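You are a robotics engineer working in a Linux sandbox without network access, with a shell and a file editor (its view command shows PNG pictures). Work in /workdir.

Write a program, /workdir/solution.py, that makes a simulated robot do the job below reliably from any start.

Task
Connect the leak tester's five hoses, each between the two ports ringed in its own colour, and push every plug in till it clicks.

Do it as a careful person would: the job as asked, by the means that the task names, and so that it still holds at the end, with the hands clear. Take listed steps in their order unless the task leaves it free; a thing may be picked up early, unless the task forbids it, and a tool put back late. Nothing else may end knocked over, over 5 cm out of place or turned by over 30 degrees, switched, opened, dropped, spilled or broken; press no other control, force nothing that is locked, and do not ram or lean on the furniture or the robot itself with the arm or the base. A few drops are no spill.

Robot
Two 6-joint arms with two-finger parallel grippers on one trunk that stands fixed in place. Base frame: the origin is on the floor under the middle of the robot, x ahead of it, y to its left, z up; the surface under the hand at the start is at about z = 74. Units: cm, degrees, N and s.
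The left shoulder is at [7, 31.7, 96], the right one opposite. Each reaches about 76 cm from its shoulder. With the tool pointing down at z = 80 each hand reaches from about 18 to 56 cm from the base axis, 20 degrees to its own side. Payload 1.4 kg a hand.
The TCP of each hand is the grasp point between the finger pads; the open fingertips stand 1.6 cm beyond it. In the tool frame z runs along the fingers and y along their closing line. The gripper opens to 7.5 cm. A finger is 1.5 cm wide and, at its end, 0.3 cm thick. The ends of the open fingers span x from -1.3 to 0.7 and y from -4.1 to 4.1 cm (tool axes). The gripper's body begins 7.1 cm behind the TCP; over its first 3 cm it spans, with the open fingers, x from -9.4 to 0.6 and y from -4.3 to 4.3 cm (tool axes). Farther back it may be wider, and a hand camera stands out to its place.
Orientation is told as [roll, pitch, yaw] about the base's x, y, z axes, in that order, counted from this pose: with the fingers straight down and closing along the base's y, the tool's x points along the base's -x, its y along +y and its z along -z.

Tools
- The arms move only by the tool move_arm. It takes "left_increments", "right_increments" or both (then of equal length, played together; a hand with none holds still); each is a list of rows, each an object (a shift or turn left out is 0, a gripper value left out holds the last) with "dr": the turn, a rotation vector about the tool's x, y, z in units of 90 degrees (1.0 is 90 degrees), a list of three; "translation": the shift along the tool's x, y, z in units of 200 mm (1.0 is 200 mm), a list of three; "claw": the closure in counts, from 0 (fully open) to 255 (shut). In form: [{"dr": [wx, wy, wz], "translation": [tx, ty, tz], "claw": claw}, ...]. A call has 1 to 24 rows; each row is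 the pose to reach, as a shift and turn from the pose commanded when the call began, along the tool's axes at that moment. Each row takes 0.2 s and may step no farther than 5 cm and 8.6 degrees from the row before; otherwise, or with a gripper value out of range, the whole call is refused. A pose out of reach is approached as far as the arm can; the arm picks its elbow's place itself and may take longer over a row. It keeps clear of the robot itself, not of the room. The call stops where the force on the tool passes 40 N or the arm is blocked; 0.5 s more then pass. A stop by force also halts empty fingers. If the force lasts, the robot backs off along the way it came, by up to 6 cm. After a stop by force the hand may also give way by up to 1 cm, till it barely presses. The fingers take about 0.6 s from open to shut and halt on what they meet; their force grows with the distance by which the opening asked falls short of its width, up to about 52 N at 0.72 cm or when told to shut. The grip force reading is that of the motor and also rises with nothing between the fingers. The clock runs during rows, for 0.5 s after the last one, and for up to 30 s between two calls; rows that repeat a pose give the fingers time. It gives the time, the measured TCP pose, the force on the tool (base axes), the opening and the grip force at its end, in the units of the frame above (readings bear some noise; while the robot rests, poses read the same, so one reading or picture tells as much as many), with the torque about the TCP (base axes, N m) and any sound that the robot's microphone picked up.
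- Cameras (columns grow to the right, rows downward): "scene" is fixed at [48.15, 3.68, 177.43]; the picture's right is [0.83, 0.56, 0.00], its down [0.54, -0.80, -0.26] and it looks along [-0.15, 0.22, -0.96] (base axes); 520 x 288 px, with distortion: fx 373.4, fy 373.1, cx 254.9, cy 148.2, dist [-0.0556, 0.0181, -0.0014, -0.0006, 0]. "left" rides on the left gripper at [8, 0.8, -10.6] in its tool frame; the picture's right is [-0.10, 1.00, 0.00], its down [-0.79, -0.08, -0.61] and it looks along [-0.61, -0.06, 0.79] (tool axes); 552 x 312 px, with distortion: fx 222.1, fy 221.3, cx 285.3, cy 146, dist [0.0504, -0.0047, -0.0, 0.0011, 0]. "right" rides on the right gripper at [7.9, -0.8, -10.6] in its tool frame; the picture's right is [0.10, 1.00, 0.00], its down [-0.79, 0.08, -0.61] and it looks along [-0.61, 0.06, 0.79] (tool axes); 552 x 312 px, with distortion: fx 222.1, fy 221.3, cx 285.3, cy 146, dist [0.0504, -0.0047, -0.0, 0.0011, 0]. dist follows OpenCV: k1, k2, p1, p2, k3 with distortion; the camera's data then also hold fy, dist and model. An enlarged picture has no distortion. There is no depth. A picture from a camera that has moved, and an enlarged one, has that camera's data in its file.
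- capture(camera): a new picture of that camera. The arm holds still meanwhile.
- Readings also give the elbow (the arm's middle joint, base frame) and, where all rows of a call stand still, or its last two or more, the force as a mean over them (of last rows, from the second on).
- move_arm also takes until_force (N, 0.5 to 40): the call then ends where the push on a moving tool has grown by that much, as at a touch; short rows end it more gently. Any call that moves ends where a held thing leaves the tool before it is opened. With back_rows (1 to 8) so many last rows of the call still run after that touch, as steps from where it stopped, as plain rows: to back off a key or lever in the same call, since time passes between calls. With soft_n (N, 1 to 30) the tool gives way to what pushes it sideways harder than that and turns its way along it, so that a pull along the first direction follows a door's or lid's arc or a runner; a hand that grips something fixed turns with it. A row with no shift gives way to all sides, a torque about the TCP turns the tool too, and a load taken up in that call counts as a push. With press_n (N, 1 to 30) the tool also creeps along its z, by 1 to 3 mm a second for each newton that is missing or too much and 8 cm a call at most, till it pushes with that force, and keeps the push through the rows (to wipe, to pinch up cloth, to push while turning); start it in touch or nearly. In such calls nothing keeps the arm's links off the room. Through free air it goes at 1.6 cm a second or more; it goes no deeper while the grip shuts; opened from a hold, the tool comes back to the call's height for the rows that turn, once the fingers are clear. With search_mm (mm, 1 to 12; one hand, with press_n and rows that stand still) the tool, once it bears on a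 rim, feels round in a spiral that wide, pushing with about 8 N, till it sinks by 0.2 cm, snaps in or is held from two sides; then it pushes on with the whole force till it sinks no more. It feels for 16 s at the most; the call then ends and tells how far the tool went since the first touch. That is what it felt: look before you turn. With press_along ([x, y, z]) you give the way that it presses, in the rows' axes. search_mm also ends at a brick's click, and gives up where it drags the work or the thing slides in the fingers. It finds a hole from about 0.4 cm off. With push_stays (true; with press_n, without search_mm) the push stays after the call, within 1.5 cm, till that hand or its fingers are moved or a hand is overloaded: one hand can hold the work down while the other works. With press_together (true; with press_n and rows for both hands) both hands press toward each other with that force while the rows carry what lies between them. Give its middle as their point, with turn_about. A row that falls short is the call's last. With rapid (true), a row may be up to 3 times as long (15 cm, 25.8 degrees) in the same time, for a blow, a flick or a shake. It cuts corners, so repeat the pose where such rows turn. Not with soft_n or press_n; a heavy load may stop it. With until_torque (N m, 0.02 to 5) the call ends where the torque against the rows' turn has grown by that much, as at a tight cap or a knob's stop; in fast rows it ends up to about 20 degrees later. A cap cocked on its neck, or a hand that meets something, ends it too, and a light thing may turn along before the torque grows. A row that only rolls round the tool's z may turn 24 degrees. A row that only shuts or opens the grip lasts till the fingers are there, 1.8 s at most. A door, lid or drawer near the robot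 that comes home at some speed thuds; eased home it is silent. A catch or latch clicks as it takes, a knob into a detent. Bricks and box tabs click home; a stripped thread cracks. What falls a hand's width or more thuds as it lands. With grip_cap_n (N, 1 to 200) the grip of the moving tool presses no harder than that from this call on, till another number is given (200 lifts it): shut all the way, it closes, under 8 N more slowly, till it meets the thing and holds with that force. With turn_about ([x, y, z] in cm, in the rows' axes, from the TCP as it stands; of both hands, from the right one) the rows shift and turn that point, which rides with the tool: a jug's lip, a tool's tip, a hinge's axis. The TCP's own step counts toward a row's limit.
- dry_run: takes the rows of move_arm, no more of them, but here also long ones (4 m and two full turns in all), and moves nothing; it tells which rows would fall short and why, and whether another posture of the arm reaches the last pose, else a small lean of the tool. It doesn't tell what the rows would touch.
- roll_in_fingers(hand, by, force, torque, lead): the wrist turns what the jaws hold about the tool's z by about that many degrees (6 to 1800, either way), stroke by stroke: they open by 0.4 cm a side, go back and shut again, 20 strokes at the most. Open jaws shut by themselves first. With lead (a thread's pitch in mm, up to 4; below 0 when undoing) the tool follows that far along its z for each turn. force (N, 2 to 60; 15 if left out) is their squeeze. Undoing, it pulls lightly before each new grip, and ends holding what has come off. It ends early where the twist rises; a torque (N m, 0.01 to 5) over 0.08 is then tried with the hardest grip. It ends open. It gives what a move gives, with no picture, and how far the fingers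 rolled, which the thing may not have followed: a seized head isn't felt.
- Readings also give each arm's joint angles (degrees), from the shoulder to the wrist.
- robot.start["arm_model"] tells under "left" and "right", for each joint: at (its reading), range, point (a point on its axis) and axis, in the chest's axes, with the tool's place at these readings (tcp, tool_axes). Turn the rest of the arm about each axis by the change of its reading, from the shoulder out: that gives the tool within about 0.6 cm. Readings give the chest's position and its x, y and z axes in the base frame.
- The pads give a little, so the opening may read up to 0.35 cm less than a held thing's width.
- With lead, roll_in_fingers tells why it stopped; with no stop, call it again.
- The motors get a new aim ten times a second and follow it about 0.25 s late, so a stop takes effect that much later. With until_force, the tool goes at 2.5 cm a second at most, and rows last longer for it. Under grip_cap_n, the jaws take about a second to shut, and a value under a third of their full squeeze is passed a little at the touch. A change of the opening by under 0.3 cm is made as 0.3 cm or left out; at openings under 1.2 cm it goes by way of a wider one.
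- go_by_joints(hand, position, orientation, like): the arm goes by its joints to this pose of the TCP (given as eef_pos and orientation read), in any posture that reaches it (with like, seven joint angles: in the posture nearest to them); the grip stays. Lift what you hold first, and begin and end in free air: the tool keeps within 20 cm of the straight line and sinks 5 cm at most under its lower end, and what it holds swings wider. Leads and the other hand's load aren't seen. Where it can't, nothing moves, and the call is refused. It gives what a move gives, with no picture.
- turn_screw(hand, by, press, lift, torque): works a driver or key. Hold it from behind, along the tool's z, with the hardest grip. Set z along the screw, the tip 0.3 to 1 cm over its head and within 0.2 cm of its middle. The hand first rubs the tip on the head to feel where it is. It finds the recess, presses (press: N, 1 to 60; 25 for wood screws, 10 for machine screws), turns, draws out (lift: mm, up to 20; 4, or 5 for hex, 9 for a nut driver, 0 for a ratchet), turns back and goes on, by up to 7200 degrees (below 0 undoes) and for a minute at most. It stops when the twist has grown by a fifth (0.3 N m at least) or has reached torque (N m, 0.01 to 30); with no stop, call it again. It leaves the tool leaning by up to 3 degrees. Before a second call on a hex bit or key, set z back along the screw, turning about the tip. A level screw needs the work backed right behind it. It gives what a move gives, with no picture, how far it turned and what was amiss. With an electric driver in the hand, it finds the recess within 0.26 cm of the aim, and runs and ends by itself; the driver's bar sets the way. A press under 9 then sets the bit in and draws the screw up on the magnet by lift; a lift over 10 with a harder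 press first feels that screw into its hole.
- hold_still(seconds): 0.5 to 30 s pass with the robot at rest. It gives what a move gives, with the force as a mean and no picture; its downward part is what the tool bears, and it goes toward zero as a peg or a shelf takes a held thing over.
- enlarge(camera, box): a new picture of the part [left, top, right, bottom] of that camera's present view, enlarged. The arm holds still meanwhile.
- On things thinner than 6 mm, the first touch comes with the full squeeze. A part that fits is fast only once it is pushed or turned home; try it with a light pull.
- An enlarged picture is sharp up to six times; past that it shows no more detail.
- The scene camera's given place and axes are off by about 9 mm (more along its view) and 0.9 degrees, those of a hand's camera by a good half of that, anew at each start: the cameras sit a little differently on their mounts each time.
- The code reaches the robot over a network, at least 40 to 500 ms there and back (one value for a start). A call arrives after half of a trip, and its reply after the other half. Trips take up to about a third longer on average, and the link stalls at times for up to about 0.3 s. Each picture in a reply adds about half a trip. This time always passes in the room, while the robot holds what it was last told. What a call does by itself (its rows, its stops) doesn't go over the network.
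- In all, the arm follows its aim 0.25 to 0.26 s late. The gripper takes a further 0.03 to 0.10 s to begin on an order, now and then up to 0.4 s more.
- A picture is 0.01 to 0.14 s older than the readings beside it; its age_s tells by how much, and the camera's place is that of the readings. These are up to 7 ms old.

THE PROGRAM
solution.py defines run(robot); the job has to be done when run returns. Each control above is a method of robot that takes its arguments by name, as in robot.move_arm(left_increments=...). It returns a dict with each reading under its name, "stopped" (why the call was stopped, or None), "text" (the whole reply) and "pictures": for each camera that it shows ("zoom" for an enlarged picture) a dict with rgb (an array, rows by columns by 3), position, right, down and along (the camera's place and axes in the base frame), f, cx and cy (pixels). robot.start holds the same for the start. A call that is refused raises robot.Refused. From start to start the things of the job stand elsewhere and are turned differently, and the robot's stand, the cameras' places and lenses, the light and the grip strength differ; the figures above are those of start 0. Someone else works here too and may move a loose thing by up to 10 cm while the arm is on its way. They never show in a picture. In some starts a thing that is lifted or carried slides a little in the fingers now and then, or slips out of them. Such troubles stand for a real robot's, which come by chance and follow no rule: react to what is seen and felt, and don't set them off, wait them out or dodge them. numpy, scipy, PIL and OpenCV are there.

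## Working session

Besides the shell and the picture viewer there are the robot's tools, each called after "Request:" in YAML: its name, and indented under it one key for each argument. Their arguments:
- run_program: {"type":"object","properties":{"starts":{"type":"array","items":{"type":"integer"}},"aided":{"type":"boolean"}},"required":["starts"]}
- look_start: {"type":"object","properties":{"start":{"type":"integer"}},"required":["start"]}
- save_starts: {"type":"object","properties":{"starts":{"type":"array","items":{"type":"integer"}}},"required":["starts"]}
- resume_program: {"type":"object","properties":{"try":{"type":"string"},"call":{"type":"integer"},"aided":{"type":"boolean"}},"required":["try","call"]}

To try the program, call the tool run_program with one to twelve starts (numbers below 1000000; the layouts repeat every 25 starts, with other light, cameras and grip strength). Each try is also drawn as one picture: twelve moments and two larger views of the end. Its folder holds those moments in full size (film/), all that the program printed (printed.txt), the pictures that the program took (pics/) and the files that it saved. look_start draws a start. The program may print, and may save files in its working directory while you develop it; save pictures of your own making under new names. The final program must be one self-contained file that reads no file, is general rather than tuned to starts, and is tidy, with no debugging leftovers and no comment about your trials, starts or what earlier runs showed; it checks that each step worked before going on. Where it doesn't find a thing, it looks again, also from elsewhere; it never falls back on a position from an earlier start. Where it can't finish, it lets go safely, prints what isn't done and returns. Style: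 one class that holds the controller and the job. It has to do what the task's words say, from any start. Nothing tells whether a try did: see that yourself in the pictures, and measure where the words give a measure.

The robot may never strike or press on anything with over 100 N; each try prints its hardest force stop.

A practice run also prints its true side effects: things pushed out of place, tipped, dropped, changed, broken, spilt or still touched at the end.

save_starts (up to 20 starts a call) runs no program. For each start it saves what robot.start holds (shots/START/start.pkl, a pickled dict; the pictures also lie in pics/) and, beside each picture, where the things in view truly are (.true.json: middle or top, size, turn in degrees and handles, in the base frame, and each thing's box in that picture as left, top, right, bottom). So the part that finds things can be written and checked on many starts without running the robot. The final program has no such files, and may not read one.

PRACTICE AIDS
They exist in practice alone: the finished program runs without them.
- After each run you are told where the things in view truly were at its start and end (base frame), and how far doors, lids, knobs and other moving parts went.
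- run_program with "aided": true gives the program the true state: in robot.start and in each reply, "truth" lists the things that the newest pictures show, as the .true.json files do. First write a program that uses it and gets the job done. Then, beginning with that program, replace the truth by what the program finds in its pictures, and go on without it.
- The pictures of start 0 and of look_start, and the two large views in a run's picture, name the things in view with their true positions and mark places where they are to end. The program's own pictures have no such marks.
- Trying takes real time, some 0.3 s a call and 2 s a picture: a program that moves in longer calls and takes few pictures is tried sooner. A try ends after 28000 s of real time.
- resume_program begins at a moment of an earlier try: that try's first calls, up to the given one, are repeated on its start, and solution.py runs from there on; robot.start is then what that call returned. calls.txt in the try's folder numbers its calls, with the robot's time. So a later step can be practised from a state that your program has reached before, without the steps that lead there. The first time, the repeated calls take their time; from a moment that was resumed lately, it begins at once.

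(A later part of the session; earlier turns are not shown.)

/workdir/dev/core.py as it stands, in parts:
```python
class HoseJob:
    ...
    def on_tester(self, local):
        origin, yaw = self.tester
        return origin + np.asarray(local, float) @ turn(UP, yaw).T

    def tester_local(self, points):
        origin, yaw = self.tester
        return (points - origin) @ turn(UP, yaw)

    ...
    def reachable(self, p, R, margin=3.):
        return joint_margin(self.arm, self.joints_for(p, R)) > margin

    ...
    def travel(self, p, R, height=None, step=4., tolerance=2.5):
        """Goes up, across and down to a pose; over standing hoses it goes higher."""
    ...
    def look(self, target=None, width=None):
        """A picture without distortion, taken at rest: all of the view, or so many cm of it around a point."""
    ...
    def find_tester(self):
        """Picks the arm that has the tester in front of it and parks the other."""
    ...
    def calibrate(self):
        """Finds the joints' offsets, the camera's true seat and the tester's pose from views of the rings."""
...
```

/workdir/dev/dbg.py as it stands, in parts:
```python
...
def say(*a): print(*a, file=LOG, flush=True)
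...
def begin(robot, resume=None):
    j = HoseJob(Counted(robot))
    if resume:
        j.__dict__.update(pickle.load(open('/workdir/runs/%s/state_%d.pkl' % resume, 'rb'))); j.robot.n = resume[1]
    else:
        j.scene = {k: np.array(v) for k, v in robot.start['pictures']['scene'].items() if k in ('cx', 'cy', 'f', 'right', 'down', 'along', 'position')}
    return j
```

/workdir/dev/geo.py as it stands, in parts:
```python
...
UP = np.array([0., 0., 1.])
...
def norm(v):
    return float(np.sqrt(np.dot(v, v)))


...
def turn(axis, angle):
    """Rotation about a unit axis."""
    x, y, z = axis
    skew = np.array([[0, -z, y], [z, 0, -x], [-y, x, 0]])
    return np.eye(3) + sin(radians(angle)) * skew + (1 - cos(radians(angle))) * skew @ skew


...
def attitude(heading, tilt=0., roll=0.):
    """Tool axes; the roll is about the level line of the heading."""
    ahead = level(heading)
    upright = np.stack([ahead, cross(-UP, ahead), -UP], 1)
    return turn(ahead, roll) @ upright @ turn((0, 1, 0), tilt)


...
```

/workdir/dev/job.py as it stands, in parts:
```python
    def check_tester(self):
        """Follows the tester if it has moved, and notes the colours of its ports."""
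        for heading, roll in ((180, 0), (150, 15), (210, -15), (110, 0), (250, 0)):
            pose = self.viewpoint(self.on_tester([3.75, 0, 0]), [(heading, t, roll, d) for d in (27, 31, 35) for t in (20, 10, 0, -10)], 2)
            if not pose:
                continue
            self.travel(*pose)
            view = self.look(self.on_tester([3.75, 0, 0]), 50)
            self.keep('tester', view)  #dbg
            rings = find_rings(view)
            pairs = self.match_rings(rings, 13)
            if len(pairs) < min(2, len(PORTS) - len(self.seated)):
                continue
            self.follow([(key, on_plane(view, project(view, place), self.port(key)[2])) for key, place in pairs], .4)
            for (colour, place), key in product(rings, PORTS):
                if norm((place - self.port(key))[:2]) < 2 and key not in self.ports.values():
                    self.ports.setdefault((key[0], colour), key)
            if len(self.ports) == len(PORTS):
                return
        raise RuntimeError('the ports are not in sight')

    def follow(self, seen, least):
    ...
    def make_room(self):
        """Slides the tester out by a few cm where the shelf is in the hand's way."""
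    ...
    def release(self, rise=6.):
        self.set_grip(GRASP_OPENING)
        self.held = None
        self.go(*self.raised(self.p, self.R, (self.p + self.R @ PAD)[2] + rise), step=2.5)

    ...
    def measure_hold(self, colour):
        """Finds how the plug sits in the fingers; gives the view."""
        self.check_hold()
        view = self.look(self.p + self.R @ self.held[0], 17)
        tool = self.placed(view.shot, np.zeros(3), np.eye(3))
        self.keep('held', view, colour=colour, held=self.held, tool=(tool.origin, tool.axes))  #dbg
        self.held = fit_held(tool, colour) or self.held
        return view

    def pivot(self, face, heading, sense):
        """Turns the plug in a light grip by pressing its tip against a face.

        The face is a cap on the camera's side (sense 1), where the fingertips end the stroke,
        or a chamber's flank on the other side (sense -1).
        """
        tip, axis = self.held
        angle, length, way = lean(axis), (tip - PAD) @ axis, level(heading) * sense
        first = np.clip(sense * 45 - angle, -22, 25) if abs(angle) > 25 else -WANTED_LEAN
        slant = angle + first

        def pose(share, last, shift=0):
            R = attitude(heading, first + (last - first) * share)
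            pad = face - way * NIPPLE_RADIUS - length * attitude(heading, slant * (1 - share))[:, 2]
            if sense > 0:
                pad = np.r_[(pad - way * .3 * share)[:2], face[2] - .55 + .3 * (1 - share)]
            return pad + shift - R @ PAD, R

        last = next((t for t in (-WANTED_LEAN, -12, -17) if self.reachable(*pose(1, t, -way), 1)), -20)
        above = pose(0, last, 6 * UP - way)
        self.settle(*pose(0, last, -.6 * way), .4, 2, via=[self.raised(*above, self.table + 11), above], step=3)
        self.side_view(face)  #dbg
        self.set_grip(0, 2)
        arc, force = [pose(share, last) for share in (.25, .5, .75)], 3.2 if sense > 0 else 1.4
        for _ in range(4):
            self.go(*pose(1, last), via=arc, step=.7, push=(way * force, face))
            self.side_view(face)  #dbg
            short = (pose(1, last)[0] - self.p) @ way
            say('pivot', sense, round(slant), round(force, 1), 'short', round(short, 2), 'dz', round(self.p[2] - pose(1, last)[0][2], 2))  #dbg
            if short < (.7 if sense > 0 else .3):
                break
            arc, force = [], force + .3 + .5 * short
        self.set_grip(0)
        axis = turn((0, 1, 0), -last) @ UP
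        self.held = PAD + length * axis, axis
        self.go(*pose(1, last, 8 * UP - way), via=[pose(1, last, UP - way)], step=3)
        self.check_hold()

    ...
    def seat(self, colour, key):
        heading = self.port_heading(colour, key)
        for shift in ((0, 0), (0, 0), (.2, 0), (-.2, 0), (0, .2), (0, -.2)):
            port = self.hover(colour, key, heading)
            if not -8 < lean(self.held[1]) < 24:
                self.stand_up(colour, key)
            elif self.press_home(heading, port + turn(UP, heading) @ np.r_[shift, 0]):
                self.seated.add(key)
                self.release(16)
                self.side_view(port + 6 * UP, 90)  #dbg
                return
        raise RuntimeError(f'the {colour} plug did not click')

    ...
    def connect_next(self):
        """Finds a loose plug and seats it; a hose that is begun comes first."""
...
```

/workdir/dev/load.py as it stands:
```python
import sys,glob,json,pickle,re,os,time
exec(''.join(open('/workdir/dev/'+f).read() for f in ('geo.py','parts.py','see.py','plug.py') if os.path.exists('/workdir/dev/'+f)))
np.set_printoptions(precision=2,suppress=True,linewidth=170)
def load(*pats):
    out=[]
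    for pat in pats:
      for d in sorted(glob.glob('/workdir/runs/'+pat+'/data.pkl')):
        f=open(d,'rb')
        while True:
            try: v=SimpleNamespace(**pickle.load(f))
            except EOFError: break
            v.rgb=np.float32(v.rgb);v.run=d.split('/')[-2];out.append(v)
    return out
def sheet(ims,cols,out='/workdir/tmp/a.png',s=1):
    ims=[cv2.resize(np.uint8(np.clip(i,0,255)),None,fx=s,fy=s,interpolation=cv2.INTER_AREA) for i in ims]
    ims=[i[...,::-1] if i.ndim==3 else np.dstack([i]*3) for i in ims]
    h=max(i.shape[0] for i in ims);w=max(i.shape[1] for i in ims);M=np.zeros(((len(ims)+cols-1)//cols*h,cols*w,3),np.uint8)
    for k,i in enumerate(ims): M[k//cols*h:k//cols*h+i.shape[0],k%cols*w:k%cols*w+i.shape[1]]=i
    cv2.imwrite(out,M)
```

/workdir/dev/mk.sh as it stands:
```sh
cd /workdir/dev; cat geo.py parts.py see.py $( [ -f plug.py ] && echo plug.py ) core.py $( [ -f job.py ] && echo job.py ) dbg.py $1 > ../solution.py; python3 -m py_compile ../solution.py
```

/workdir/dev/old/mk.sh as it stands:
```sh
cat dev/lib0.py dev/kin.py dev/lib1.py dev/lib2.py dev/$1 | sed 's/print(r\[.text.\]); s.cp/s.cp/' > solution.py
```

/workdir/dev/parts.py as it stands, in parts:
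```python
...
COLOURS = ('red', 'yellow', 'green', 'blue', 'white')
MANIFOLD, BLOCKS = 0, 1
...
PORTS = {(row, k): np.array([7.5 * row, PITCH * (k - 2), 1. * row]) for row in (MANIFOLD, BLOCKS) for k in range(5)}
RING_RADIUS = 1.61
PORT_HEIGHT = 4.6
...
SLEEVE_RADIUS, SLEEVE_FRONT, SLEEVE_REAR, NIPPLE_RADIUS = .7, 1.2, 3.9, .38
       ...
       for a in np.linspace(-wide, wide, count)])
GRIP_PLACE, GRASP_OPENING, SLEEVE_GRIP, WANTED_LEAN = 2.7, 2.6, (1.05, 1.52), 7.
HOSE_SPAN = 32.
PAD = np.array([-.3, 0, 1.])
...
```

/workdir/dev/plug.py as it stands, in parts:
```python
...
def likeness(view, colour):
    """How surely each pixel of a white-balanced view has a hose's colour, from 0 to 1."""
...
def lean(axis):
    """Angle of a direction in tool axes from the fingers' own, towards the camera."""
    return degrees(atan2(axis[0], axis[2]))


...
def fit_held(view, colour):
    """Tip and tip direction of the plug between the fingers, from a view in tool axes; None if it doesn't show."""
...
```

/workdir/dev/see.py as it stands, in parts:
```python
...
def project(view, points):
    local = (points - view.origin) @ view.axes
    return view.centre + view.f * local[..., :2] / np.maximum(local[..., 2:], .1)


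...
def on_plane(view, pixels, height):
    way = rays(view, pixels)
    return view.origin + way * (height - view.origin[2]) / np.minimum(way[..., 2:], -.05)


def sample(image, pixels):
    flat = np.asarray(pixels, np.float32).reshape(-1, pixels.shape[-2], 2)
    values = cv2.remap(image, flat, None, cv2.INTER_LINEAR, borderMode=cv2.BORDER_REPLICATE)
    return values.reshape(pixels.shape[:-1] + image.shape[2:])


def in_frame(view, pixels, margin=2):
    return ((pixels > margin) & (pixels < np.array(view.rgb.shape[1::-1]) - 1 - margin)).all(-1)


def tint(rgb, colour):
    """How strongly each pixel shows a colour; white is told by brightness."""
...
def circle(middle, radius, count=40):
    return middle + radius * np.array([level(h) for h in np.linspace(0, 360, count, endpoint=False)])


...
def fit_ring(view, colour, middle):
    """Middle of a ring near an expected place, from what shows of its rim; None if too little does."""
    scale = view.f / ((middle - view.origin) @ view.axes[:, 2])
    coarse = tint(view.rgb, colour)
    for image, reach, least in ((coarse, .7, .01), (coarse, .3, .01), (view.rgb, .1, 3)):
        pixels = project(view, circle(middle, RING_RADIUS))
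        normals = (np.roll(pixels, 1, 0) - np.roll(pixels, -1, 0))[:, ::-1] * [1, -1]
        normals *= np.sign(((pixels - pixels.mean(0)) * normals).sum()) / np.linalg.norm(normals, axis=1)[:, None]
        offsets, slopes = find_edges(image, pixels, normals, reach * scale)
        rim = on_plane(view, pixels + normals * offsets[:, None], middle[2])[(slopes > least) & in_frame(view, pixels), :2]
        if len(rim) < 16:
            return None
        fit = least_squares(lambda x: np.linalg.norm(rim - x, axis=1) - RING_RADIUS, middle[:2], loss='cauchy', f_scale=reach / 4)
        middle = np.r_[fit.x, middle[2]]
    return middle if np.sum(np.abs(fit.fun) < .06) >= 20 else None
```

View /workdir/tmp/a.png

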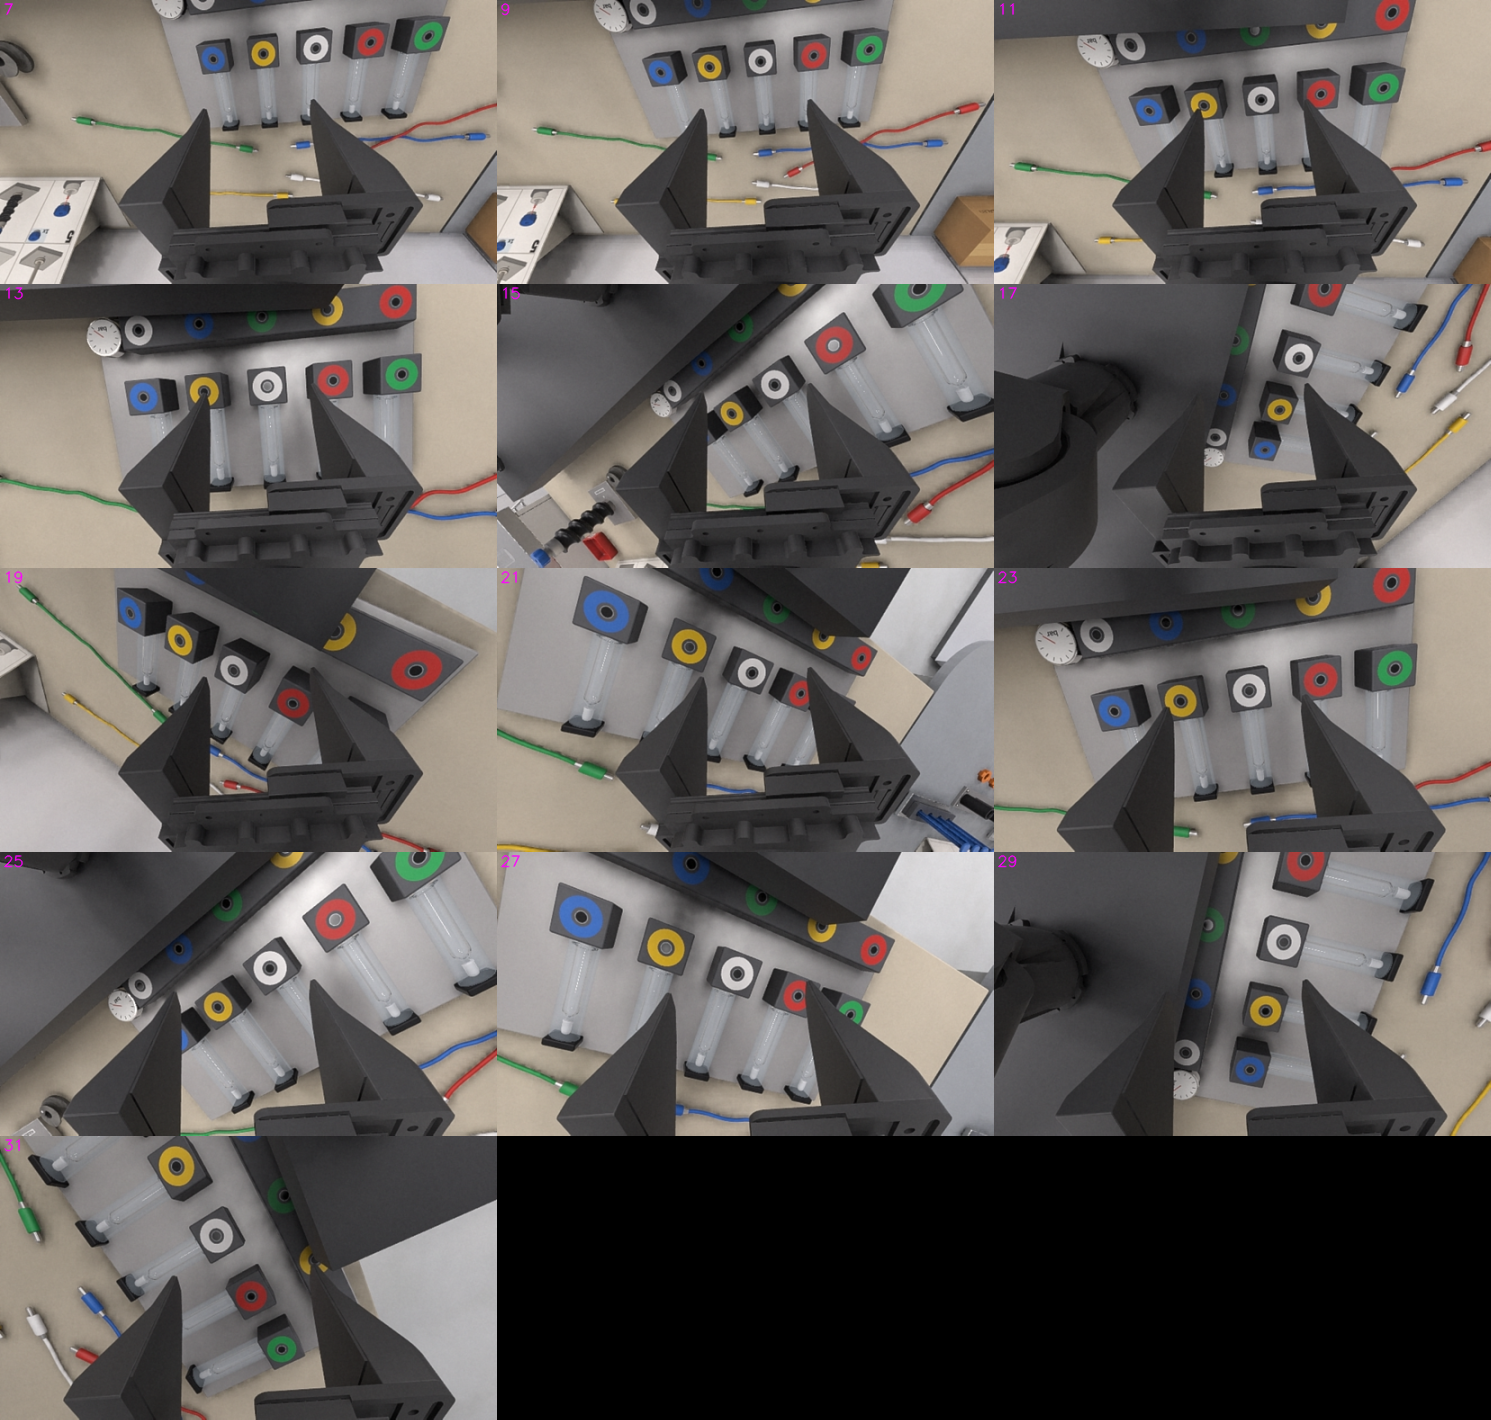

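```bash
cd /workdir; python3 - <<'E'
import re
def sub(f,a,b):
    s=open('dev/'+f).read(); assert s.count(a)==1,(f,a,s.count(a)); open('dev/'+f,'w').write(s.replace(a,b))
sub('see.py','''        rim = on_plane(view, pixels + normals * offsets[:, None], middle[2])[(slopes > least) & in_frame(view, pixels), :2]
        if len(rim) < 16:
            return None
        fit = least_squares(lambda x: np.linalg.norm(rim - x, axis=1) - RING_RADIUS, middle[:2], loss='cauchy', f_scale=reach / 4)
        middle = np.r_[fit.x, middle[2]]
    return middle if np.sum(np.abs(fit.fun) < .06) >= 20 else None
''','''        rim = (pixels + normals * offsets[:, None])[(slopes > least) & in_frame(view, pixels)]
        if len(rim) < 16:
            return None

        def misses(x):
            return np.r_[np.linalg.norm(on_plane(view, rim, x[2]) - x, axis=1) - RING_RADIUS, (x[2] - height) * (.5 + 10 * (reach > .1))]

        fit = least_squares(misses, middle, loss='cauchy', f_scale=reach / 4)
        middle = fit.x
    return middle if np.sum(np.abs(fit.fun) < .06) > 20 and abs(middle[2] - height) < .6 else None
''')
sub('see.py',"    coarse = tint(view.rgb, colour)\n","    coarse, height = tint(view.rgb, colour), middle[2]\n")
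sub('job.py','''            for (colour, place), key in product(rings, PORTS):
                if norm((place - self.port(key))[:2]) < 2 and key not in self.ports.values():
                    self.ports.setdefault((key[0], colour), key)
            if len(self.ports) == len(PORTS):
                return
        raise RuntimeError('the ports are not in sight')
''','''            self.name_ports(view, rings)
            if len(self.ports) == len(PORTS):
                return
        raise RuntimeError('the ports are not in sight')

    def name_ports(self, view, rings):
        """Notes the colour of each port that has none yet, from as much of its ring as shows."""
        for key, colour in product(PORTS, COLOURS):
            if key in self.ports.values() or (key[0], colour) in self.ports:
                continue
            pixels = project(view, circle(self.port(key), .75 * RING_RADIUS))
            whole = any(name == colour and norm((place - self.port(key))[:2]) < 2 for name, place in rings)
            if whole or (colour != 'white' and np.mean(sample(likeness(view, colour), pixels) * in_frame(view, pixels) > .5) > .3):
                self.ports[key[0], colour] = key
        for row in (MANIFOLD, BLOCKS):
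            colours = [colour for colour in COLOURS if (row, colour) not in self.ports]
            if len(colours) == 1:
                self.ports[row, colours[0]] = next(key for key in PORTS if key[0] == row and key not in self.ports.values())
''')
sub('job.py',"last = next((t for t in (-WANTED_LEAN, -12, -17) if self.reachable(*pose(1, t, -way), 1)), -20)",
"""tilts = range(14 if sense > 0 else -7, -20, -3)
        last = next((t for t in tilts if self.reachable(*pose(1, t, -way), 2) and self.reachable(*pose(1, t, 8 * UP - way), 0)), -20)""")
sub('job.py',"first = np.clip(sense * 45 - angle, -22, 25) if abs(angle) > 25 else -WANTED_LEAN","first = np.clip(sense * 45 - angle, -22, 25) if abs(angle) > 25 else -7")
sub('job.py',"axis = turn((0, 1, 0), -last) @ UP\n","axis = turn((0, 1, 0), 21 * (sense > 0) - last) @ UP\n")
sub('job.py',"pad = face - way * NIPPLE_RADIUS - length * attitude(heading, slant * (1 - share))[:, 2]\n            if sense > 0:\n                pad = np.r_[(pad - way * .3 * share)[:2], face[2] - .55 + .3 * (1 - share)]",
"pad = face - way * NIPPLE_RADIUS - length * attitude(heading, slant * (1 - share))[:, 2]\n            if sense > 0:\n                pad = np.r_[(pad - way * .45 * share)[:2], face[2] - .7 + .3 * (1 - share)]")
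sub('job.py',"if not -8 < lean(self.held[1]) < 24:","if not -12 < lean(self.held[1]) < 40:")
sub('job.py',"view = self.look(self.p + self.R @ self.held[0], 17)","view = self.look(self.p + self.R @ (self.held[0] - .5 * self.held[1]), 18)")
sub('job.py',"""        self.held = fit_held(tool, colour) or self.held
""","""        self.held = fit_held(tool, colour) or self.held
""")
sub('parts.py',"GRIP_PLACE, GRASP_OPENING, SLEEVE_GRIP, WANTED_LEAN = 2.7, 2.6, (1.05, 1.52), 7.","GRIP_PLACE, GRASP_OPENING, SLEEVE_GRIP = 2.7, 2.6, (1.05, 1.52)")
s=open('dev/job.py').read()
s+='''
    def put_down(self):
        """Lays what the hand holds on the table in front of the tester, and lifts the hand clear."""
        if self.held and self.opening > SLEEVE_GRIP[0]:
            lane = np.clip(self.tester_local(self.p)[1], -14, 14)
            for x in (28, 26, 24):
                place = self.on_tester([x, lane, 4.5 - PORT_HEIGHT])
                R = attitude(self.tester[1] + 180, -25)
                if self.reachable(place - R @ PAD, R):
                    break
            self.travel(place - R @ PAD, R, self.table + 14)
        self.release()

    def work(self):
        """Seats plug after plug; after a mishap it lets go and looks afresh."""
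        self.find_tester()
        self.calibrate()
        self.check_tester()
        self.make_room()
        for _ in range(3):
            try:
                for _ in range(30):
                    self.mark()  #dbg
                    if len(self.seated) >= LIMIT:
                        return
                    self.connect_next()
            except RuntimeError as trouble:
                say('TROUBLE', trouble)  #dbg
                self.put_down()
'''
open('dev/job.py','w').write(s)
open('dev/x5.py','w').write('''LIMIT = 4
def run(robot):
    global SIDE
    j = begin(robot)
    SIDE = j.scene['along'][2] > -.75
    try:
        j.work()
    except Exception: say(traceback.format_exc())
''')
E
grep -n WANTED_LEAN dev/*.py; sh dev/mk.sh x5.py
cat > tmp/t8.py <<'E'
exec(open('/workdir/dev/load.py').read())
for v in [v for v in load('028*') if v.tag=='held' and v.n!=49][::3]:
    o,yaw=v.tester
    port=min([o+turn(UP,yaw)@PORTS[k] for k in PORTS],key=lambda p:norm((p-v.p)[:2]))
    print(fit_ring(v,v.colour,port)-port, fit_ring(v,v.colour,port+[.4,-.4,0])-port)
E
python3 tmp/t8.py
```

```text
[ 0.19  0.02 -0.14] [ 0.19  0.02 -0.14]
[ 0.29  0.13 -0.09] [ 0.29  0.13 -0.09]
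[-0.01 -0.09 -0.15] [-0.01 -0.09 -0.15]
[ 0.05 -0.09 -0.13] [ 0.05 -0.09 -0.13]
```

Request:
run_program:
  starts: [2,3,24,14,11,20,9,16]
  aided: true

```text
start 2: the program ran to its end; ended at 214 s after 151 calls; force stops 1, the hardest at 42 N; side effects: none; picture: runs/029_start2/film.png
truly, at the start (base frame, cm): blue hose middle [51.1, 45.2, 74.4]; blue plug middle [51.8, 61.5, 74.7], turned 178.0 degrees; blue plug middle [50.6, 28.9, 74.7], turned -1.0 degrees; red hose middle [67.5, 36.1, 74.7]; red plug middle [69.6, 52.3, 74.7], turned -13.0 degrees; red plug middle [66.6, 19.8, 74.7], turned -179.0 degrees; white hose middle [67.7, 47.8, 74.4]; white plug middle [61.8, 63.1, 74.7], turned 19.0 degrees; white plug middle [73.5, 32.6, 74.7], turned -159.0 degrees; green hose middle [57.2, 23.4, 74.4]; green plug middle [54.6, 39.5, 74.7], turned 4.0 degrees; green plug middle [61.8, 7.8, 74.7], turned -159.0 degrees; yellow hose middle [61.9, 14.9, 74.4]; yellow plug middle [56.8, 30.4, 74.7], turned -162.0 degrees; yellow plug middle [67.6, -0.4, 74.7], turned 20.0 degrees; leak tester middle [35.2, 33.7, 76.8], turned -90.0 degrees
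truly, at the end (base frame, cm): blue hose middle [43.1, 22.7, 83.8]; blue plug middle [48.1, 31.2, 75.5], turned -170.0 degrees; blue plug middle [33.7, 21.5, 80.7], turned -169.0 degrees; red hose middle [73.2, 37.3, 74.5]; red plug middle [67.1, 52.3, 74.7], turned 13.0 degrees; red plug middle [81.5, 23.2, 74.7], turned -147.0 degrees; white hose middle [68.1, 48.1, 74.4]; white plug middle [62.2, 63.3, 74.7], turned -161.0 degrees; white plug middle [75.9, 33.9, 74.7], turned 32.0 degrees; green hose middle [57.2, 23.4, 74.4]; green plug middle [54.7, 39.5, 74.7], turned 5.0 degrees; green plug middle [61.9, 7.9, 74.7], turned -160.0 degrees; yellow hose middle [61.3, 14.7, 74.4]; yellow plug middle [56.8, 30.3, 74.7], turned -168.0 degrees; yellow plug middle [67.6, -0.4, 74.7], turned 24.0 degrees; leak tester middle [35.2, 33.7, 76.8], turned -90.0 degrees

start 3: the program ran to its end; ended at 286 s after 209 calls; force stops 0; side effects: none; picture: runs/029_start3/film.png
truly, at the start (base frame, cm): blue hose middle [50.0, 53.8, 74.4]; blue plug middle [50.0, 70.1, 74.7], turned 1.0 degrees; blue plug middle [50.0, 37.5, 74.7], turned 179.0 degrees; red hose middle [58.1, 47.7, 74.6]; red plug middle [51.7, 62.7, 74.7], turned 18.0 degrees; red plug middle [66.5, 33.8, 74.7], turned -142.0 degrees; white hose middle [60.5, 50.3, 74.4]; white plug middle [61.3, 66.6, 74.7], turned -178.0 degrees; white plug middle [58.3, 34.2, 74.7], turned -11.0 degrees; green hose middle [50.8, 11.8, 74.4]; green plug middle [51.7, 28.1, 74.7], turned -3.0 degrees; green plug middle [49.9, -4.4, 74.7], turned 173.0 degrees; yellow hose middle [54.7, 14.0, 74.4]; yellow plug middle [55.4, 30.3, 74.7], turned -2.0 degrees; yellow plug middle [53.9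, -2.3, 74.7], turned 177.0 degrees; leak tester middle [33.8, 35.5, 76.8], turned -96.0 degrees
truly, at the end (base frame, cm): blue hose middle [59.6, 25.7, 74.8]; blue plug middle [75.7, 26.0, 74.7], turned -99.0 degrees; blue plug middle [48.4, 19.3, 74.7], turned -176.0 degrees; red hose middle [58.1, 47.7, 74.6]; red plug middle [51.7, 62.7, 74.7], turned 18.0 degrees; red plug middle [66.5, 33.8, 74.7], turned -142.0 degrees; white hose middle [60.4, 50.3, 74.4]; white plug middle [60.9, 66.6, 74.7], turned -178.0 degrees; white plug middle [58.1, 34.2, 74.7], turned -11.0 degrees; green hose middle [50.8, 11.8, 74.4]; green plug middle [51.5, 28.1, 74.7], turned -1.0 degrees; green plug middle [49.8, -4.4, 74.7], turned 177.0 degrees; yellow hose middle [52.8, 14.1, 74.4]; yellow plug middle [53.1, 30.4, 74.7], turned -6.0 degrees; yellow plug middle [53.7, -2.2, 74.7], turned -175.0 degrees; leak tester middle [33.8, 35.5, 76.8], turned -96.0 degrees

start 24: the program ran to its end; ended at 342 s after 269 calls; force stops 0; side effects: none; picture: runs/029_start24/film.png
truly, at the start (base frame, cm): blue hose middle [42.2, 53.6, 74.5]; blue plug middle [41.6, 69.9, 74.7], turned 2.0 degrees; blue plug middle [43.2, 37.4, 74.7], turned -172.0 degrees; red hose middle [40.7, 57.7, 74.6]; red plug middle [34.3, 72.7, 74.7], turned 19.0 degrees; red plug middle [48.6, 43.5, 74.7], turned -145.0 degrees; white hose middle [55.0, 52.6, 74.4]; white plug middle [58.2, 68.6, 74.7], turned -10.0 degrees; white plug middle [51.9, 36.6, 74.7], turned -8.0 degrees; green hose middle [40.4, 10.4, 74.4]; green plug middle [44.0, 26.3, 74.7], turned -12.0 degrees; green plug middle [36.9, -5.5, 74.7], turned 163.0 degrees; yellow hose middle [57.6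, 17.8, 74.4]; yellow plug middle [57.7, 34.1, 74.7], turned 0.0 degrees; yellow plug middle [57.4, 1.5, 74.7], turned 179.0 degrees; leak tester middle [25.7, 35.4, 76.8], turned -86.0 degrees
truly, at the end (base frame, cm): blue hose middle [37.3, 26.2, 86.3]; blue plug middle [44.7, 30.1, 76.3], turned -133.0 degrees; blue plug middle [28.7, 23.6, 80.7], turned -173.0 degrees; red hose middle [43.7, 55.0, 74.6]; red plug middle [36.9, 69.9, 74.7], turned -155.0 degrees; red plug middle [51.3, 40.6, 74.7], turned 28.0 degrees; white hose middle [55.6, 52.5, 74.5]; white plug middle [58.9, 68.4, 74.7], turned 168.0 degrees; white plug middle [54.1, 36.3, 74.7], turned -2.0 degrees; green hose middle [40.6, 9.6, 74.4]; green plug middle [44.2, 25.5, 74.7], turned 168.0 degrees; green plug middle [36.7, -6.2, 74.7], turned -14.0 degrees; yellow hose middle [57.7, 17.9, 74.4]; yellow plug middle [57.7, 34.2, 74.7], turned 1.0 degrees; yellow plug middle [57.4, 1.6, 74.7], turned 177.0 degrees; hand nut middle [30.8, -24.2, 90.9], turned -90.0 degrees

start 14: the program ran to its end; ended at 260 s after 180 calls; force stops 0; side effects: none; picture: runs/029_start14/film.png
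truly, at the start (base frame, cm): blue hose middle [58.5, 49.7, 74.4]; blue plug middle [57.9, 65.9, 74.7], turned 3.0 degrees; blue plug middle [59.1, 33.4, 74.7], turned -178.0 degrees; red hose middle [65.4, 39.8, 74.4]; red plug middle [62.4, 55.8, 74.7], turned 11.0 degrees; red plug middle [68.4, 23.8, 74.7], turned -170.0 degrees; white hose middle [71.2, 48.1, 74.4]; white plug middle [68.3, 64.1, 74.7], turned 11.0 degrees; white plug middle [74.1, 32.0, 74.7], turned -174.0 degrees; green hose middle [57.3, 9.5, 74.4]; green plug middle [56.4, 25.8, 74.7], turned 4.0 degrees; green plug middle [58.3, -6.8, 74.7], turned 179.0 degrees; yellow hose middle [60.0, 2.5, 74.4]; yellow plug middle [58.9, 18.7, 74.7], turned 4.0 degrees; yellow plug middle [60.9, -13.8, 74.7], turned -177.0 degrees; hand nut middle [45.8, -29.2, 90.9], turned -90.0 degrees
truly, at the end (base frame, cm): blue hose middle [58.5, 49.6, 74.4]; blue plug middle [57.9, 65.9, 74.7], turned 3.0 degrees; blue plug middle [59.1, 33.3, 74.7], turned 177.0 degrees; red hose middle [63.9, 39.9, 74.4]; red plug middle [59.6, 55.7, 74.7], turned 9.0 degrees; red plug middle [68.6, 24.3, 74.7], turned -167.0 degrees; white hose middle [71.2, 48.1, 74.4]; white plug middle [68.3, 64.1, 74.7], turned 11.0 degrees; white plug middle [74.1, 32.0, 74.7], turned -174.0 degrees; green hose middle [49.7, 48.8, 83.7]; green plug middle [39.3, 51.0, 80.7], turned -10.0 degrees; green plug middle [61.9, 50.7, 75.6], turned -26.0 degrees; yellow hose middle [60.1, 2.5, 74.4]; yellow plug middle [59.2, 18.8, 74.7], turned -177.0 degrees; yellow plug middle [61.1, -13.7, 74.7], turned 4.0 degrees; leak tester middle [41.3, 35.3, 76.8], turned -88.0 degrees

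start 11: the program ran to its end; ended at 117 s after 85 calls; force stops 0; side effects: none; picture: runs/029_start11/film.png
truly, at the start (base frame, cm): blue hose middle [60.0, -6.2, 74.4]; blue plug middle [60.0, 10.1, 74.7], turned 0.0 degrees; blue plug middle [60.0, -22.5, 74.7], turned 180.0 degrees; red hose middle [63.4, -5.3, 74.4]; red plug middle [63.1, 11.0, 74.7], turned 2.0 degrees; red plug middle [63.7, -21.6, 74.7], turned -179.0 degrees; white hose middle [71.8, -9.6, 74.4]; white plug middle [71.9, 6.7, 74.7], turned 0.0 degrees; white plug middle [71.8, -25.9, 74.7], turned 176.0 degrees; green hose middle [56.3, -45.3, 74.4]; green plug middle [60.8, -29.7, 74.7], turned -15.0 degrees; green plug middle [51.8, -61.0, 74.7], turned 164.0 degrees; yellow hose middle [60.7, -53.3, 74.4]; yellow plug middle [65.3, -37.6, 74.7], turned -16.0 degrees; yellow plug middle [56.0, -68.9, 74.7], turned 163.0 degrees; plunger middle [50.8, 37.3, 80.7], turned -50.0 degrees
truly, at the end (base frame, cm): blue hose middle [60.0, -6.2, 74.4]; blue plug middle [60.0, 10.1, 74.7], turned 0.0 degrees; blue plug middle [60.0, -22.5, 74.7], turned 180.0 degrees; red hose middle [63.4, -5.3, 74.4]; red plug middle [63.1, 11.0, 74.7], turned 2.0 degrees; red plug middle [63.7, -21.6, 74.7], turned -179.0 degrees; white hose middle [71.8, -9.6, 74.4]; white plug middle [71.9, 6.7, 74.7], turned 0.0 degrees; white plug middle [71.8, -25.9, 74.7], turned 176.0 degrees; green hose middle [56.3, -45.3, 74.4]; green plug middle [60.8, -29.7, 74.7], turned 163.0 degrees; green plug middle [51.8, -61.0, 74.7], turned 164.0 degrees; yellow hose middle [60.7, -53.3, 74.4]; yellow plug middle [65.3, -37.6, 74.7], turned -16.0 degrees; yellow plug middle [56.0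, -68.9, 74.7], turned 163.0 degrees; leak tester middle [43.4, -28.6, 76.9], turned -83.0 degrees

start 20: the program ran to its end; ended at 451 s after 297 calls; force stops 0; side effects: none; picture: runs/029_start20/film.png
truly, at the start (base frame, cm): blue hose middle [55.0, -8.6, 74.4]; blue plug middle [55.4, 7.7, 74.7], turned -1.0 degrees; blue plug middle [54.6, -24.9, 74.7], turned 178.0 degrees; red hose middle [62.8, -6.6, 74.4]; red plug middle [63.6, 9.7, 74.7], turned -3.0 degrees; red plug middle [61.9, -22.8, 74.7], turned 177.0 degrees; white hose middle [75.8, -16.7, 74.4]; white plug middle [74.0, -0.5, 74.7], turned 7.0 degrees; white plug middle [77.7, -32.9, 74.7], turned -178.0 degrees; green hose middle [57.3, -51.9, 74.4]; green plug middle [58.7, -35.7, 74.7], turned -4.0 degrees; green plug middle [55.8, -68.1, 74.7], turned 171.0 degrees; yellow hose middle [62.5, -50.7, 74.4]; yellow plug middle [64.4, -34.5, 74.7], turned -7.0 degrees; yellow plug middle [60.5, -66.9, 74.7], turned 173.0 degrees; plunger middle [50.8, 37.3, 80.7], turned -50.0 degrees
truly, at the end (base frame, cm): blue hose middle [69.3, -42.9, 74.6]; blue plug middle [77.2, -30.8, 74.7], turned 179.0 degrees; blue plug middle [56.6, -43.5, 74.7], turned -148.0 degrees; red hose middle [62.3, -6.5, 74.4]; red plug middle [63.6, 9.7, 74.7], turned -4.0 degrees; red plug middle [61.8, -22.8, 74.7], turned -179.0 degrees; white hose middle [79.4, -14.9, 74.5]; white plug middle [79.5, 1.4, 74.7], turned -175.0 degrees; white plug middle [79.0, -31.2, 74.7], turned -3.0 degrees; green hose middle [67.3, -14.0, 74.7]; green plug middle [55.0, -10.9, 74.7], turned 17.0 degrees; green plug middle [78.4, -4.6, 74.7], turned -19.0 degrees; yellow hose middle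 [60.6, -50.7, 74.4]; yellow plug middle [61.0, -34.4, 74.7], turned -1.0 degrees; yellow plug middle [60.6, -67.0, 74.7], turned 178.0 degrees; leak tester middle [39.7, -28.2, 76.8], turned -90.0 degrees

start 9: the program ran to its end; ended at 511 s after 293 calls; force stops 1, the hardest at 41 N; side effects: none; picture: runs/029_start9/film.png
truly, at the start (base frame, cm): blue hose middle [54.3, 55.4, 74.4]; blue plug middle [54.3, 71.7, 74.7], turned 0.0 degrees; blue plug middle [54.2, 39.1, 74.7], turned 179.0 degrees; red hose middle [59.4, 39.5, 75.2]; red plug middle [50.6, 52.6, 75.8], turned 71.0 degrees; red plug middle [63.9, 24.1, 74.8], turned -152.0 degrees; white hose middle [63.6, 53.8, 74.7]; white plug middle [64.9, 70.0, 74.7], turned -6.0 degrees; white plug middle [61.5, 37.6, 74.7], turned 174.0 degrees; green hose middle [54.4, 15.9, 74.4]; green plug middle [55.7, 32.2, 74.7], turned -4.0 degrees; green plug middle [53.2, -0.3, 74.7], turned 171.0 degrees; yellow hose middle [58.9, 13.3, 74.4]; yellow plug middle [60.4, 29.5, 74.7], turned -5.0 degrees; yellow plug middle [57.3, -3.0, 74.7], turned 174.0 degrees; hand nut middle [40.8, -24.2, 90.9], turned -90.0 degrees
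truly, at the end (base frame, cm): blue hose middle [53.5, 55.4, 74.4]; blue plug middle [54.3, 71.7, 74.7], turned -4.0 degrees; blue plug middle [53.9, 39.1, 74.7], turned -173.0 degrees; red hose middle [66.5, 51.6, 74.7]; red plug middle [54.6, 45.9, 74.7], turned 165.0 degrees; red plug middle [79.0, 44.6, 74.7], turned -150.0 degrees; white hose middle [58.8, 53.3, 74.4]; white plug middle [60.6, 69.5, 74.7], turned -8.0 degrees; white plug middle [58.0, 37.1, 74.7], turned 179.0 degrees; green hose middle [33.7, 50.0, 87.9]; green plug middle [36.8, 57.1, 80.7], turned -14.0 degrees; green plug middle [28.0, 43.8, 79.7], turned -70.0 degrees; yellow hose middle [58.9, 13.3, 74.4]; yellow plug middle [60.5, 29.5, 74.7], turned 175.0 degrees; yellow plug middle [57.4, -3.0, 74.7], turned -5.0 degrees; leak tester middle [36.8, 41.2, 76.8], turned -95.0 degrees

start 16: the program ran to its end; ended at 279 s after 209 calls; force stops 0; side effects: none; picture: runs/029_start16/film.png
truly, at the start (base frame, cm): blue hose middle [47.6, 51.2, 74.4]; blue plug middle [48.0, 67.5, 74.7], turned -1.0 degrees; blue plug middle [47.1, 34.9, 74.7], turned 178.0 degrees; red hose middle [62.0, 44.8, 74.4]; red plug middle [61.4, 61.1, 74.7], turned 2.0 degrees; red plug middle [62.4, 28.5, 74.7], turned -179.0 degrees; white hose middle [58.2, 55.8, 74.4]; white plug middle [57.2, 72.1, 74.7], turned 4.0 degrees; white plug middle [59.1, 39.5, 74.7], turned 179.0 degrees; green hose middle [47.4, 11.7, 74.4]; green plug middle [48.1, 28.0, 74.7], turned -2.0 degrees; green plug middle [46.7, -4.6, 74.7], turned 173.0 degrees; yellow hose middle [54.5, 18.5, 74.4]; yellow plug middle [52.0, 34.7, 74.7], turned 9.0 degrees; yellow plug middle [57.0, 2.4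, 74.7], turned -172.0 degrees; worn segment middle [29.8, -12.2, 75.4], turned -55.0 degrees
truly, at the end (base frame, cm): blue hose middle [26.9, 27.1, 88.7]; blue plug middle [21.9, 29.9, 79.7], turned -117.0 degrees; blue plug middle [29.2, 22.7, 80.7], turned -180.0 degrees; red hose middle [62.0, 44.8, 74.4]; red plug middle [61.4, 61.1, 74.7], turned 2.0 degrees; red plug middle [62.4, 28.5, 74.7], turned -179.0 degrees; white hose middle [58.2, 55.8, 74.4]; white plug middle [57.2, 72.0, 74.7], turned -179.0 degrees; white plug middle [59.2, 39.5, 74.7], turned 6.0 degrees; green hose middle [40.2, 48.7, 84.7]; green plug middle [29.8, 50.7, 80.7], turned -13.0 degrees; green plug middle [52.3, 48.0, 76.0], turned -8.0 degrees; yellow hose middle [53.7, 18.7, 74.4]; yellow plug middle [51.9, 34.9, 74.7], turned 6.0 degrees; yellow plug middle [56.8, 2.8, 74.7], turned -165.0 degrees; hand nut middle [35.8, -24.2, 90.9], turned -90.0 degrees
```

```bash
cd /workdir; cat > dev/l.sh <<'E'
# compact log: l.sh run [from-pattern]
for d in /workdir/runs/$1*; do [ -n "$ONLY" ] && [ "${d##*start}" != "$ONLY" ] && continue; echo "#### $(basename $d) $(grep '^  \. [0-9]' $d/log.txt | tail -1 | cut -d' ' -f4-8)"; sed -n "/${2:-calibrated}/,\$p" $d/log.txt | grep -v -E "^  \. (side|pic)|^spotted|^  File|^    |^calibrated${SKIP:+|$SKIP}" | awk '/^  \. [0-9]/{n=$2; if ($0 ~ /stop|heard|short|left the|force/) {sub(/.*\] /,""); print n, $0}; next} {print n, $0}' | sed -E 's/np.float64//g; s/([0-9]\.[0-9][0-9])[0-9]+/\1/g; s/ +/ /g; s/\[ /[/g; s/ \]/]/g; s/ coarse.*//' | cut -c1-${W:-130}; done
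E
SKIP="^push|^hover|^grasp at" sh dev/l.sh 029_start16;  SKIP="^hover|^grasp at" sh dev/l.sh 029_start3;  SKIP="^push|^hover|^grasp at" sh dev/l.sh 029_start11
```

```text
#### 029_start16 209 t 279.3 w 481
30 == mark 31 []
38 measured blue [25.14 -1.09 -3.98] [0.02 -1. 0.]
44 picked 1.33 [2.01 0. 2.08] 65
47 held blue score 0.96 share 0.81 tip [2.05 -0.04 2.3] lean [62.83 0.15]
53 pivot 1 45 3.2 short -0.11 dz 0.29
57 held blue score 0.95 share 0.63 tip [-0.57 -0.02 3.65] lean [2.79 0.15]
57 ring [0.28 -0.09 -0.26]
62 aimed [-0.03 -0.05 0.38]
66 heard: snap
69 == mark 70 [(1, 0)]
73 measured blue [29.73 -16.73 -2.72] [0.75 -0.16 -0.64]
83 TROUBLE the blue plug was missed
85 == mark 85 [(1, 0)]
88 measured blue [31.69 -17.34 -3.14] [0.86 -0.24 -0.46]
96 picked 1.31 [-2.37 0. 2.6] -52
103 pivot -1 -45 1.4 short 0.09 dz -0.2
107 held blue score 0.76 share 0.66 tip [-0.52 -0.05 4.39] lean [-5.48 0.32]
107 ring [0.17 -0.02 -0.12]
115 aimed [-0.03 -0.14 0.48]
119 heard: snap
122 == mark 123 [(0, 1), (1, 0)]
130 measured green [26.4 -8.52 -3.97] [0.04 1. 0.]
137 picked 1.33 [2.03 0. 2.08] 65
140 held green score 0.94 share 0.73 tip [2.18 0.01 2.23] lean [64.39 -1.22]
146 pivot 1 45 3.2 short -0.18 dz 0.41
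150 held green score 1.02 share 0.76 tip [-0.16 -0.01 3.69] lean [7.99 0.06]
150 ring [0.08 0.17 -0.17]
153 aimed [-0.01 0.02 0.42]
157 heard: snap
160 == mark 161 [(0, 1), (1, 0), (1, 4)]
182 TROUBLE no loose plug in sight: green
185 == mark 185 [(0, 1), (1, 0), (1, 4)]
206 TROUBLE no loose plug in sight: green
#### 029_start3 209 t 285.6 w 497
30 == mark 31 []
38 measured blue [25.14 2.1 -3.99] [0.05 -1. 0.]
47 TROUBLE the blue plug was missed
49 == mark 49 []
56 measured blue [25.41 2. -3.98] [-0.02 -1. 0.]
62 picked 1.33 [1.98 0. 2.07] 65
65 held blue score 0.9 share 0.82 tip [1.86 0.06 2.1] lean [62.39 0.14]
71 pivot 1 45 3.2 short 1.08 dz 0.28
73 pivot 1 45 4.0 short 0.83 dz 0.09
75 pivot 1 45 4.8 short -0.05 dz 0.17
79 held blue score 0.87 share 0.79 tip [0.14 0.06 3.24] lean [29.16 -0.03]
79 ring [0.01 -0.09 -0.17]
85 aimed [0.05 -0.01 0.48]
86 push 3 [-0.61 0.24 -0.09] False
87 push 8 [-0.65 0.36 -0.13] False
88 push 15 [-0.94 0.42 -0.42] False
89 push 22 [-1.01 0.5 -0.47] False
90 push 28 [-1.01 0.49 -0.47] False
91 push 34 [-1. 0.49 -0.47] False
96 held blue score 0.93 share 0.75 tip [0.2 0.05 3.11] lean [27.92 0.2]
96 ring [0.01 -0.03 -0.16]
104 aimed [-0.21 -0.05 0.31]
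105 push 3 [-0.42 -0.03 -0.02] False
106 push 8 [-0.42 0.16 -0.04] False
107 push 15 [-0.65 0.26 -0.32] False
108 push 22 [-1.11 0.4 -0.58] False
109 push 28 [-1.11 0.4 -0.57] False
110 push 34 [-1.11 0.4 -0.57] False
115 held blue score 0.92 share 0.82 tip [0.18 0.05 3.15] lean [28.46 0.16]
115 ring [0. -0.05 -0.16]
123 aimed [0.03 -0.15 0.55]
124 push 3 [-0.5 0.06 -0.06] False
125 push 8 [-0.52 0.18 -0.08] False
126 push 15 [-0.78 0.27 -0.36] False
127 push 22 [-1.01 0.35 -0.48] False
128 push 28 [-1. 0.35 -0.48] False
129 push 34 [-1. 0.35 -0.48] False
134 held blue score 0.91 share 0.82 tip [0.17 0.05 3.17] lean [28.5 0.16]
134 ring [0. -0. -0.18]
138 aimed [-0.08 -0.01 0.51]
139 push 3 [-0.51 0.12 -0.03] False
140 push 8 [-0.57 0.09 -0.06] False
141 push 15 [-0.8 0.23 -0.31] False
142 push 22 [-1.22 0.45 -0.59] False
143 push 28 [-1.22 0.45 -0.59] False
144 push 34 [-1.21 0.45 -0.59] False
149 . drift [0.08 -0.01 -0.02] [-0.12 0.54 -0.24]
149 held blue score 0.92 share 0.84 tip [0.18 0.05 3.16] lean [28.68 0.13]
149 ring [0.01 -0.02 -0.18]
159 aimed [-0.22 0.05 0.19]
160 push 3 [-0.43 0.08 -0.01] False
161 push 8 [-0.47 0.17 -0.06] False
162 push 15 [-0.64 0.34 -0.21] False
163 push 22 [-0.92 0.37 -0.43] False
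164 push 28 [-0.92 0.38 -0.44] False
165 push 34 [-0.92 0.38 -0.44] False
170 held blue score 0.94 share 0.79 tip [0.21 0.02 3.14] lean [29.1 0.74]
170 ring [0.02 -0. -0.21]
178 aimed [0.2 -0. 0.65]
179 push 3 [-0.39 0.2 -0.04] False
180 push 8 [-0.44 0.24 -0.08] False
181 push 15 [-0.77 0.3 -0.37] False
182 push 22 [-0.87 0.37 -0.42] False
183 push 28 [-0.97 0.39 -0.47] False
184 push 34 [-0.98 0.39 -0.48] False
185 TROUBLE the blue plug did not click
191 == mark 191 []
198 measured blue [26.77 -15.67 -3.98] [0.24 -0.97 -0.]
207 TROUBLE the blue plug was missed
#### 029_start11 85 t 116.7 w 150
30 == mark 31 []
38 measured green [26.59 -4.81 -3.98] [0.28 0.96 -0.]
47 TROUBLE the green plug was missed
49 == mark 49 []
56 measured green [26.65 -4.83 -3.98] [0.28 0.96 0.]
65 TROUBLE the green plug was missed
67 == mark 67 []
74 measured green [26.64 -4.81 -3.97] [0.28 0.96 -0.]
83 TROUBLE the green plug was missed
```

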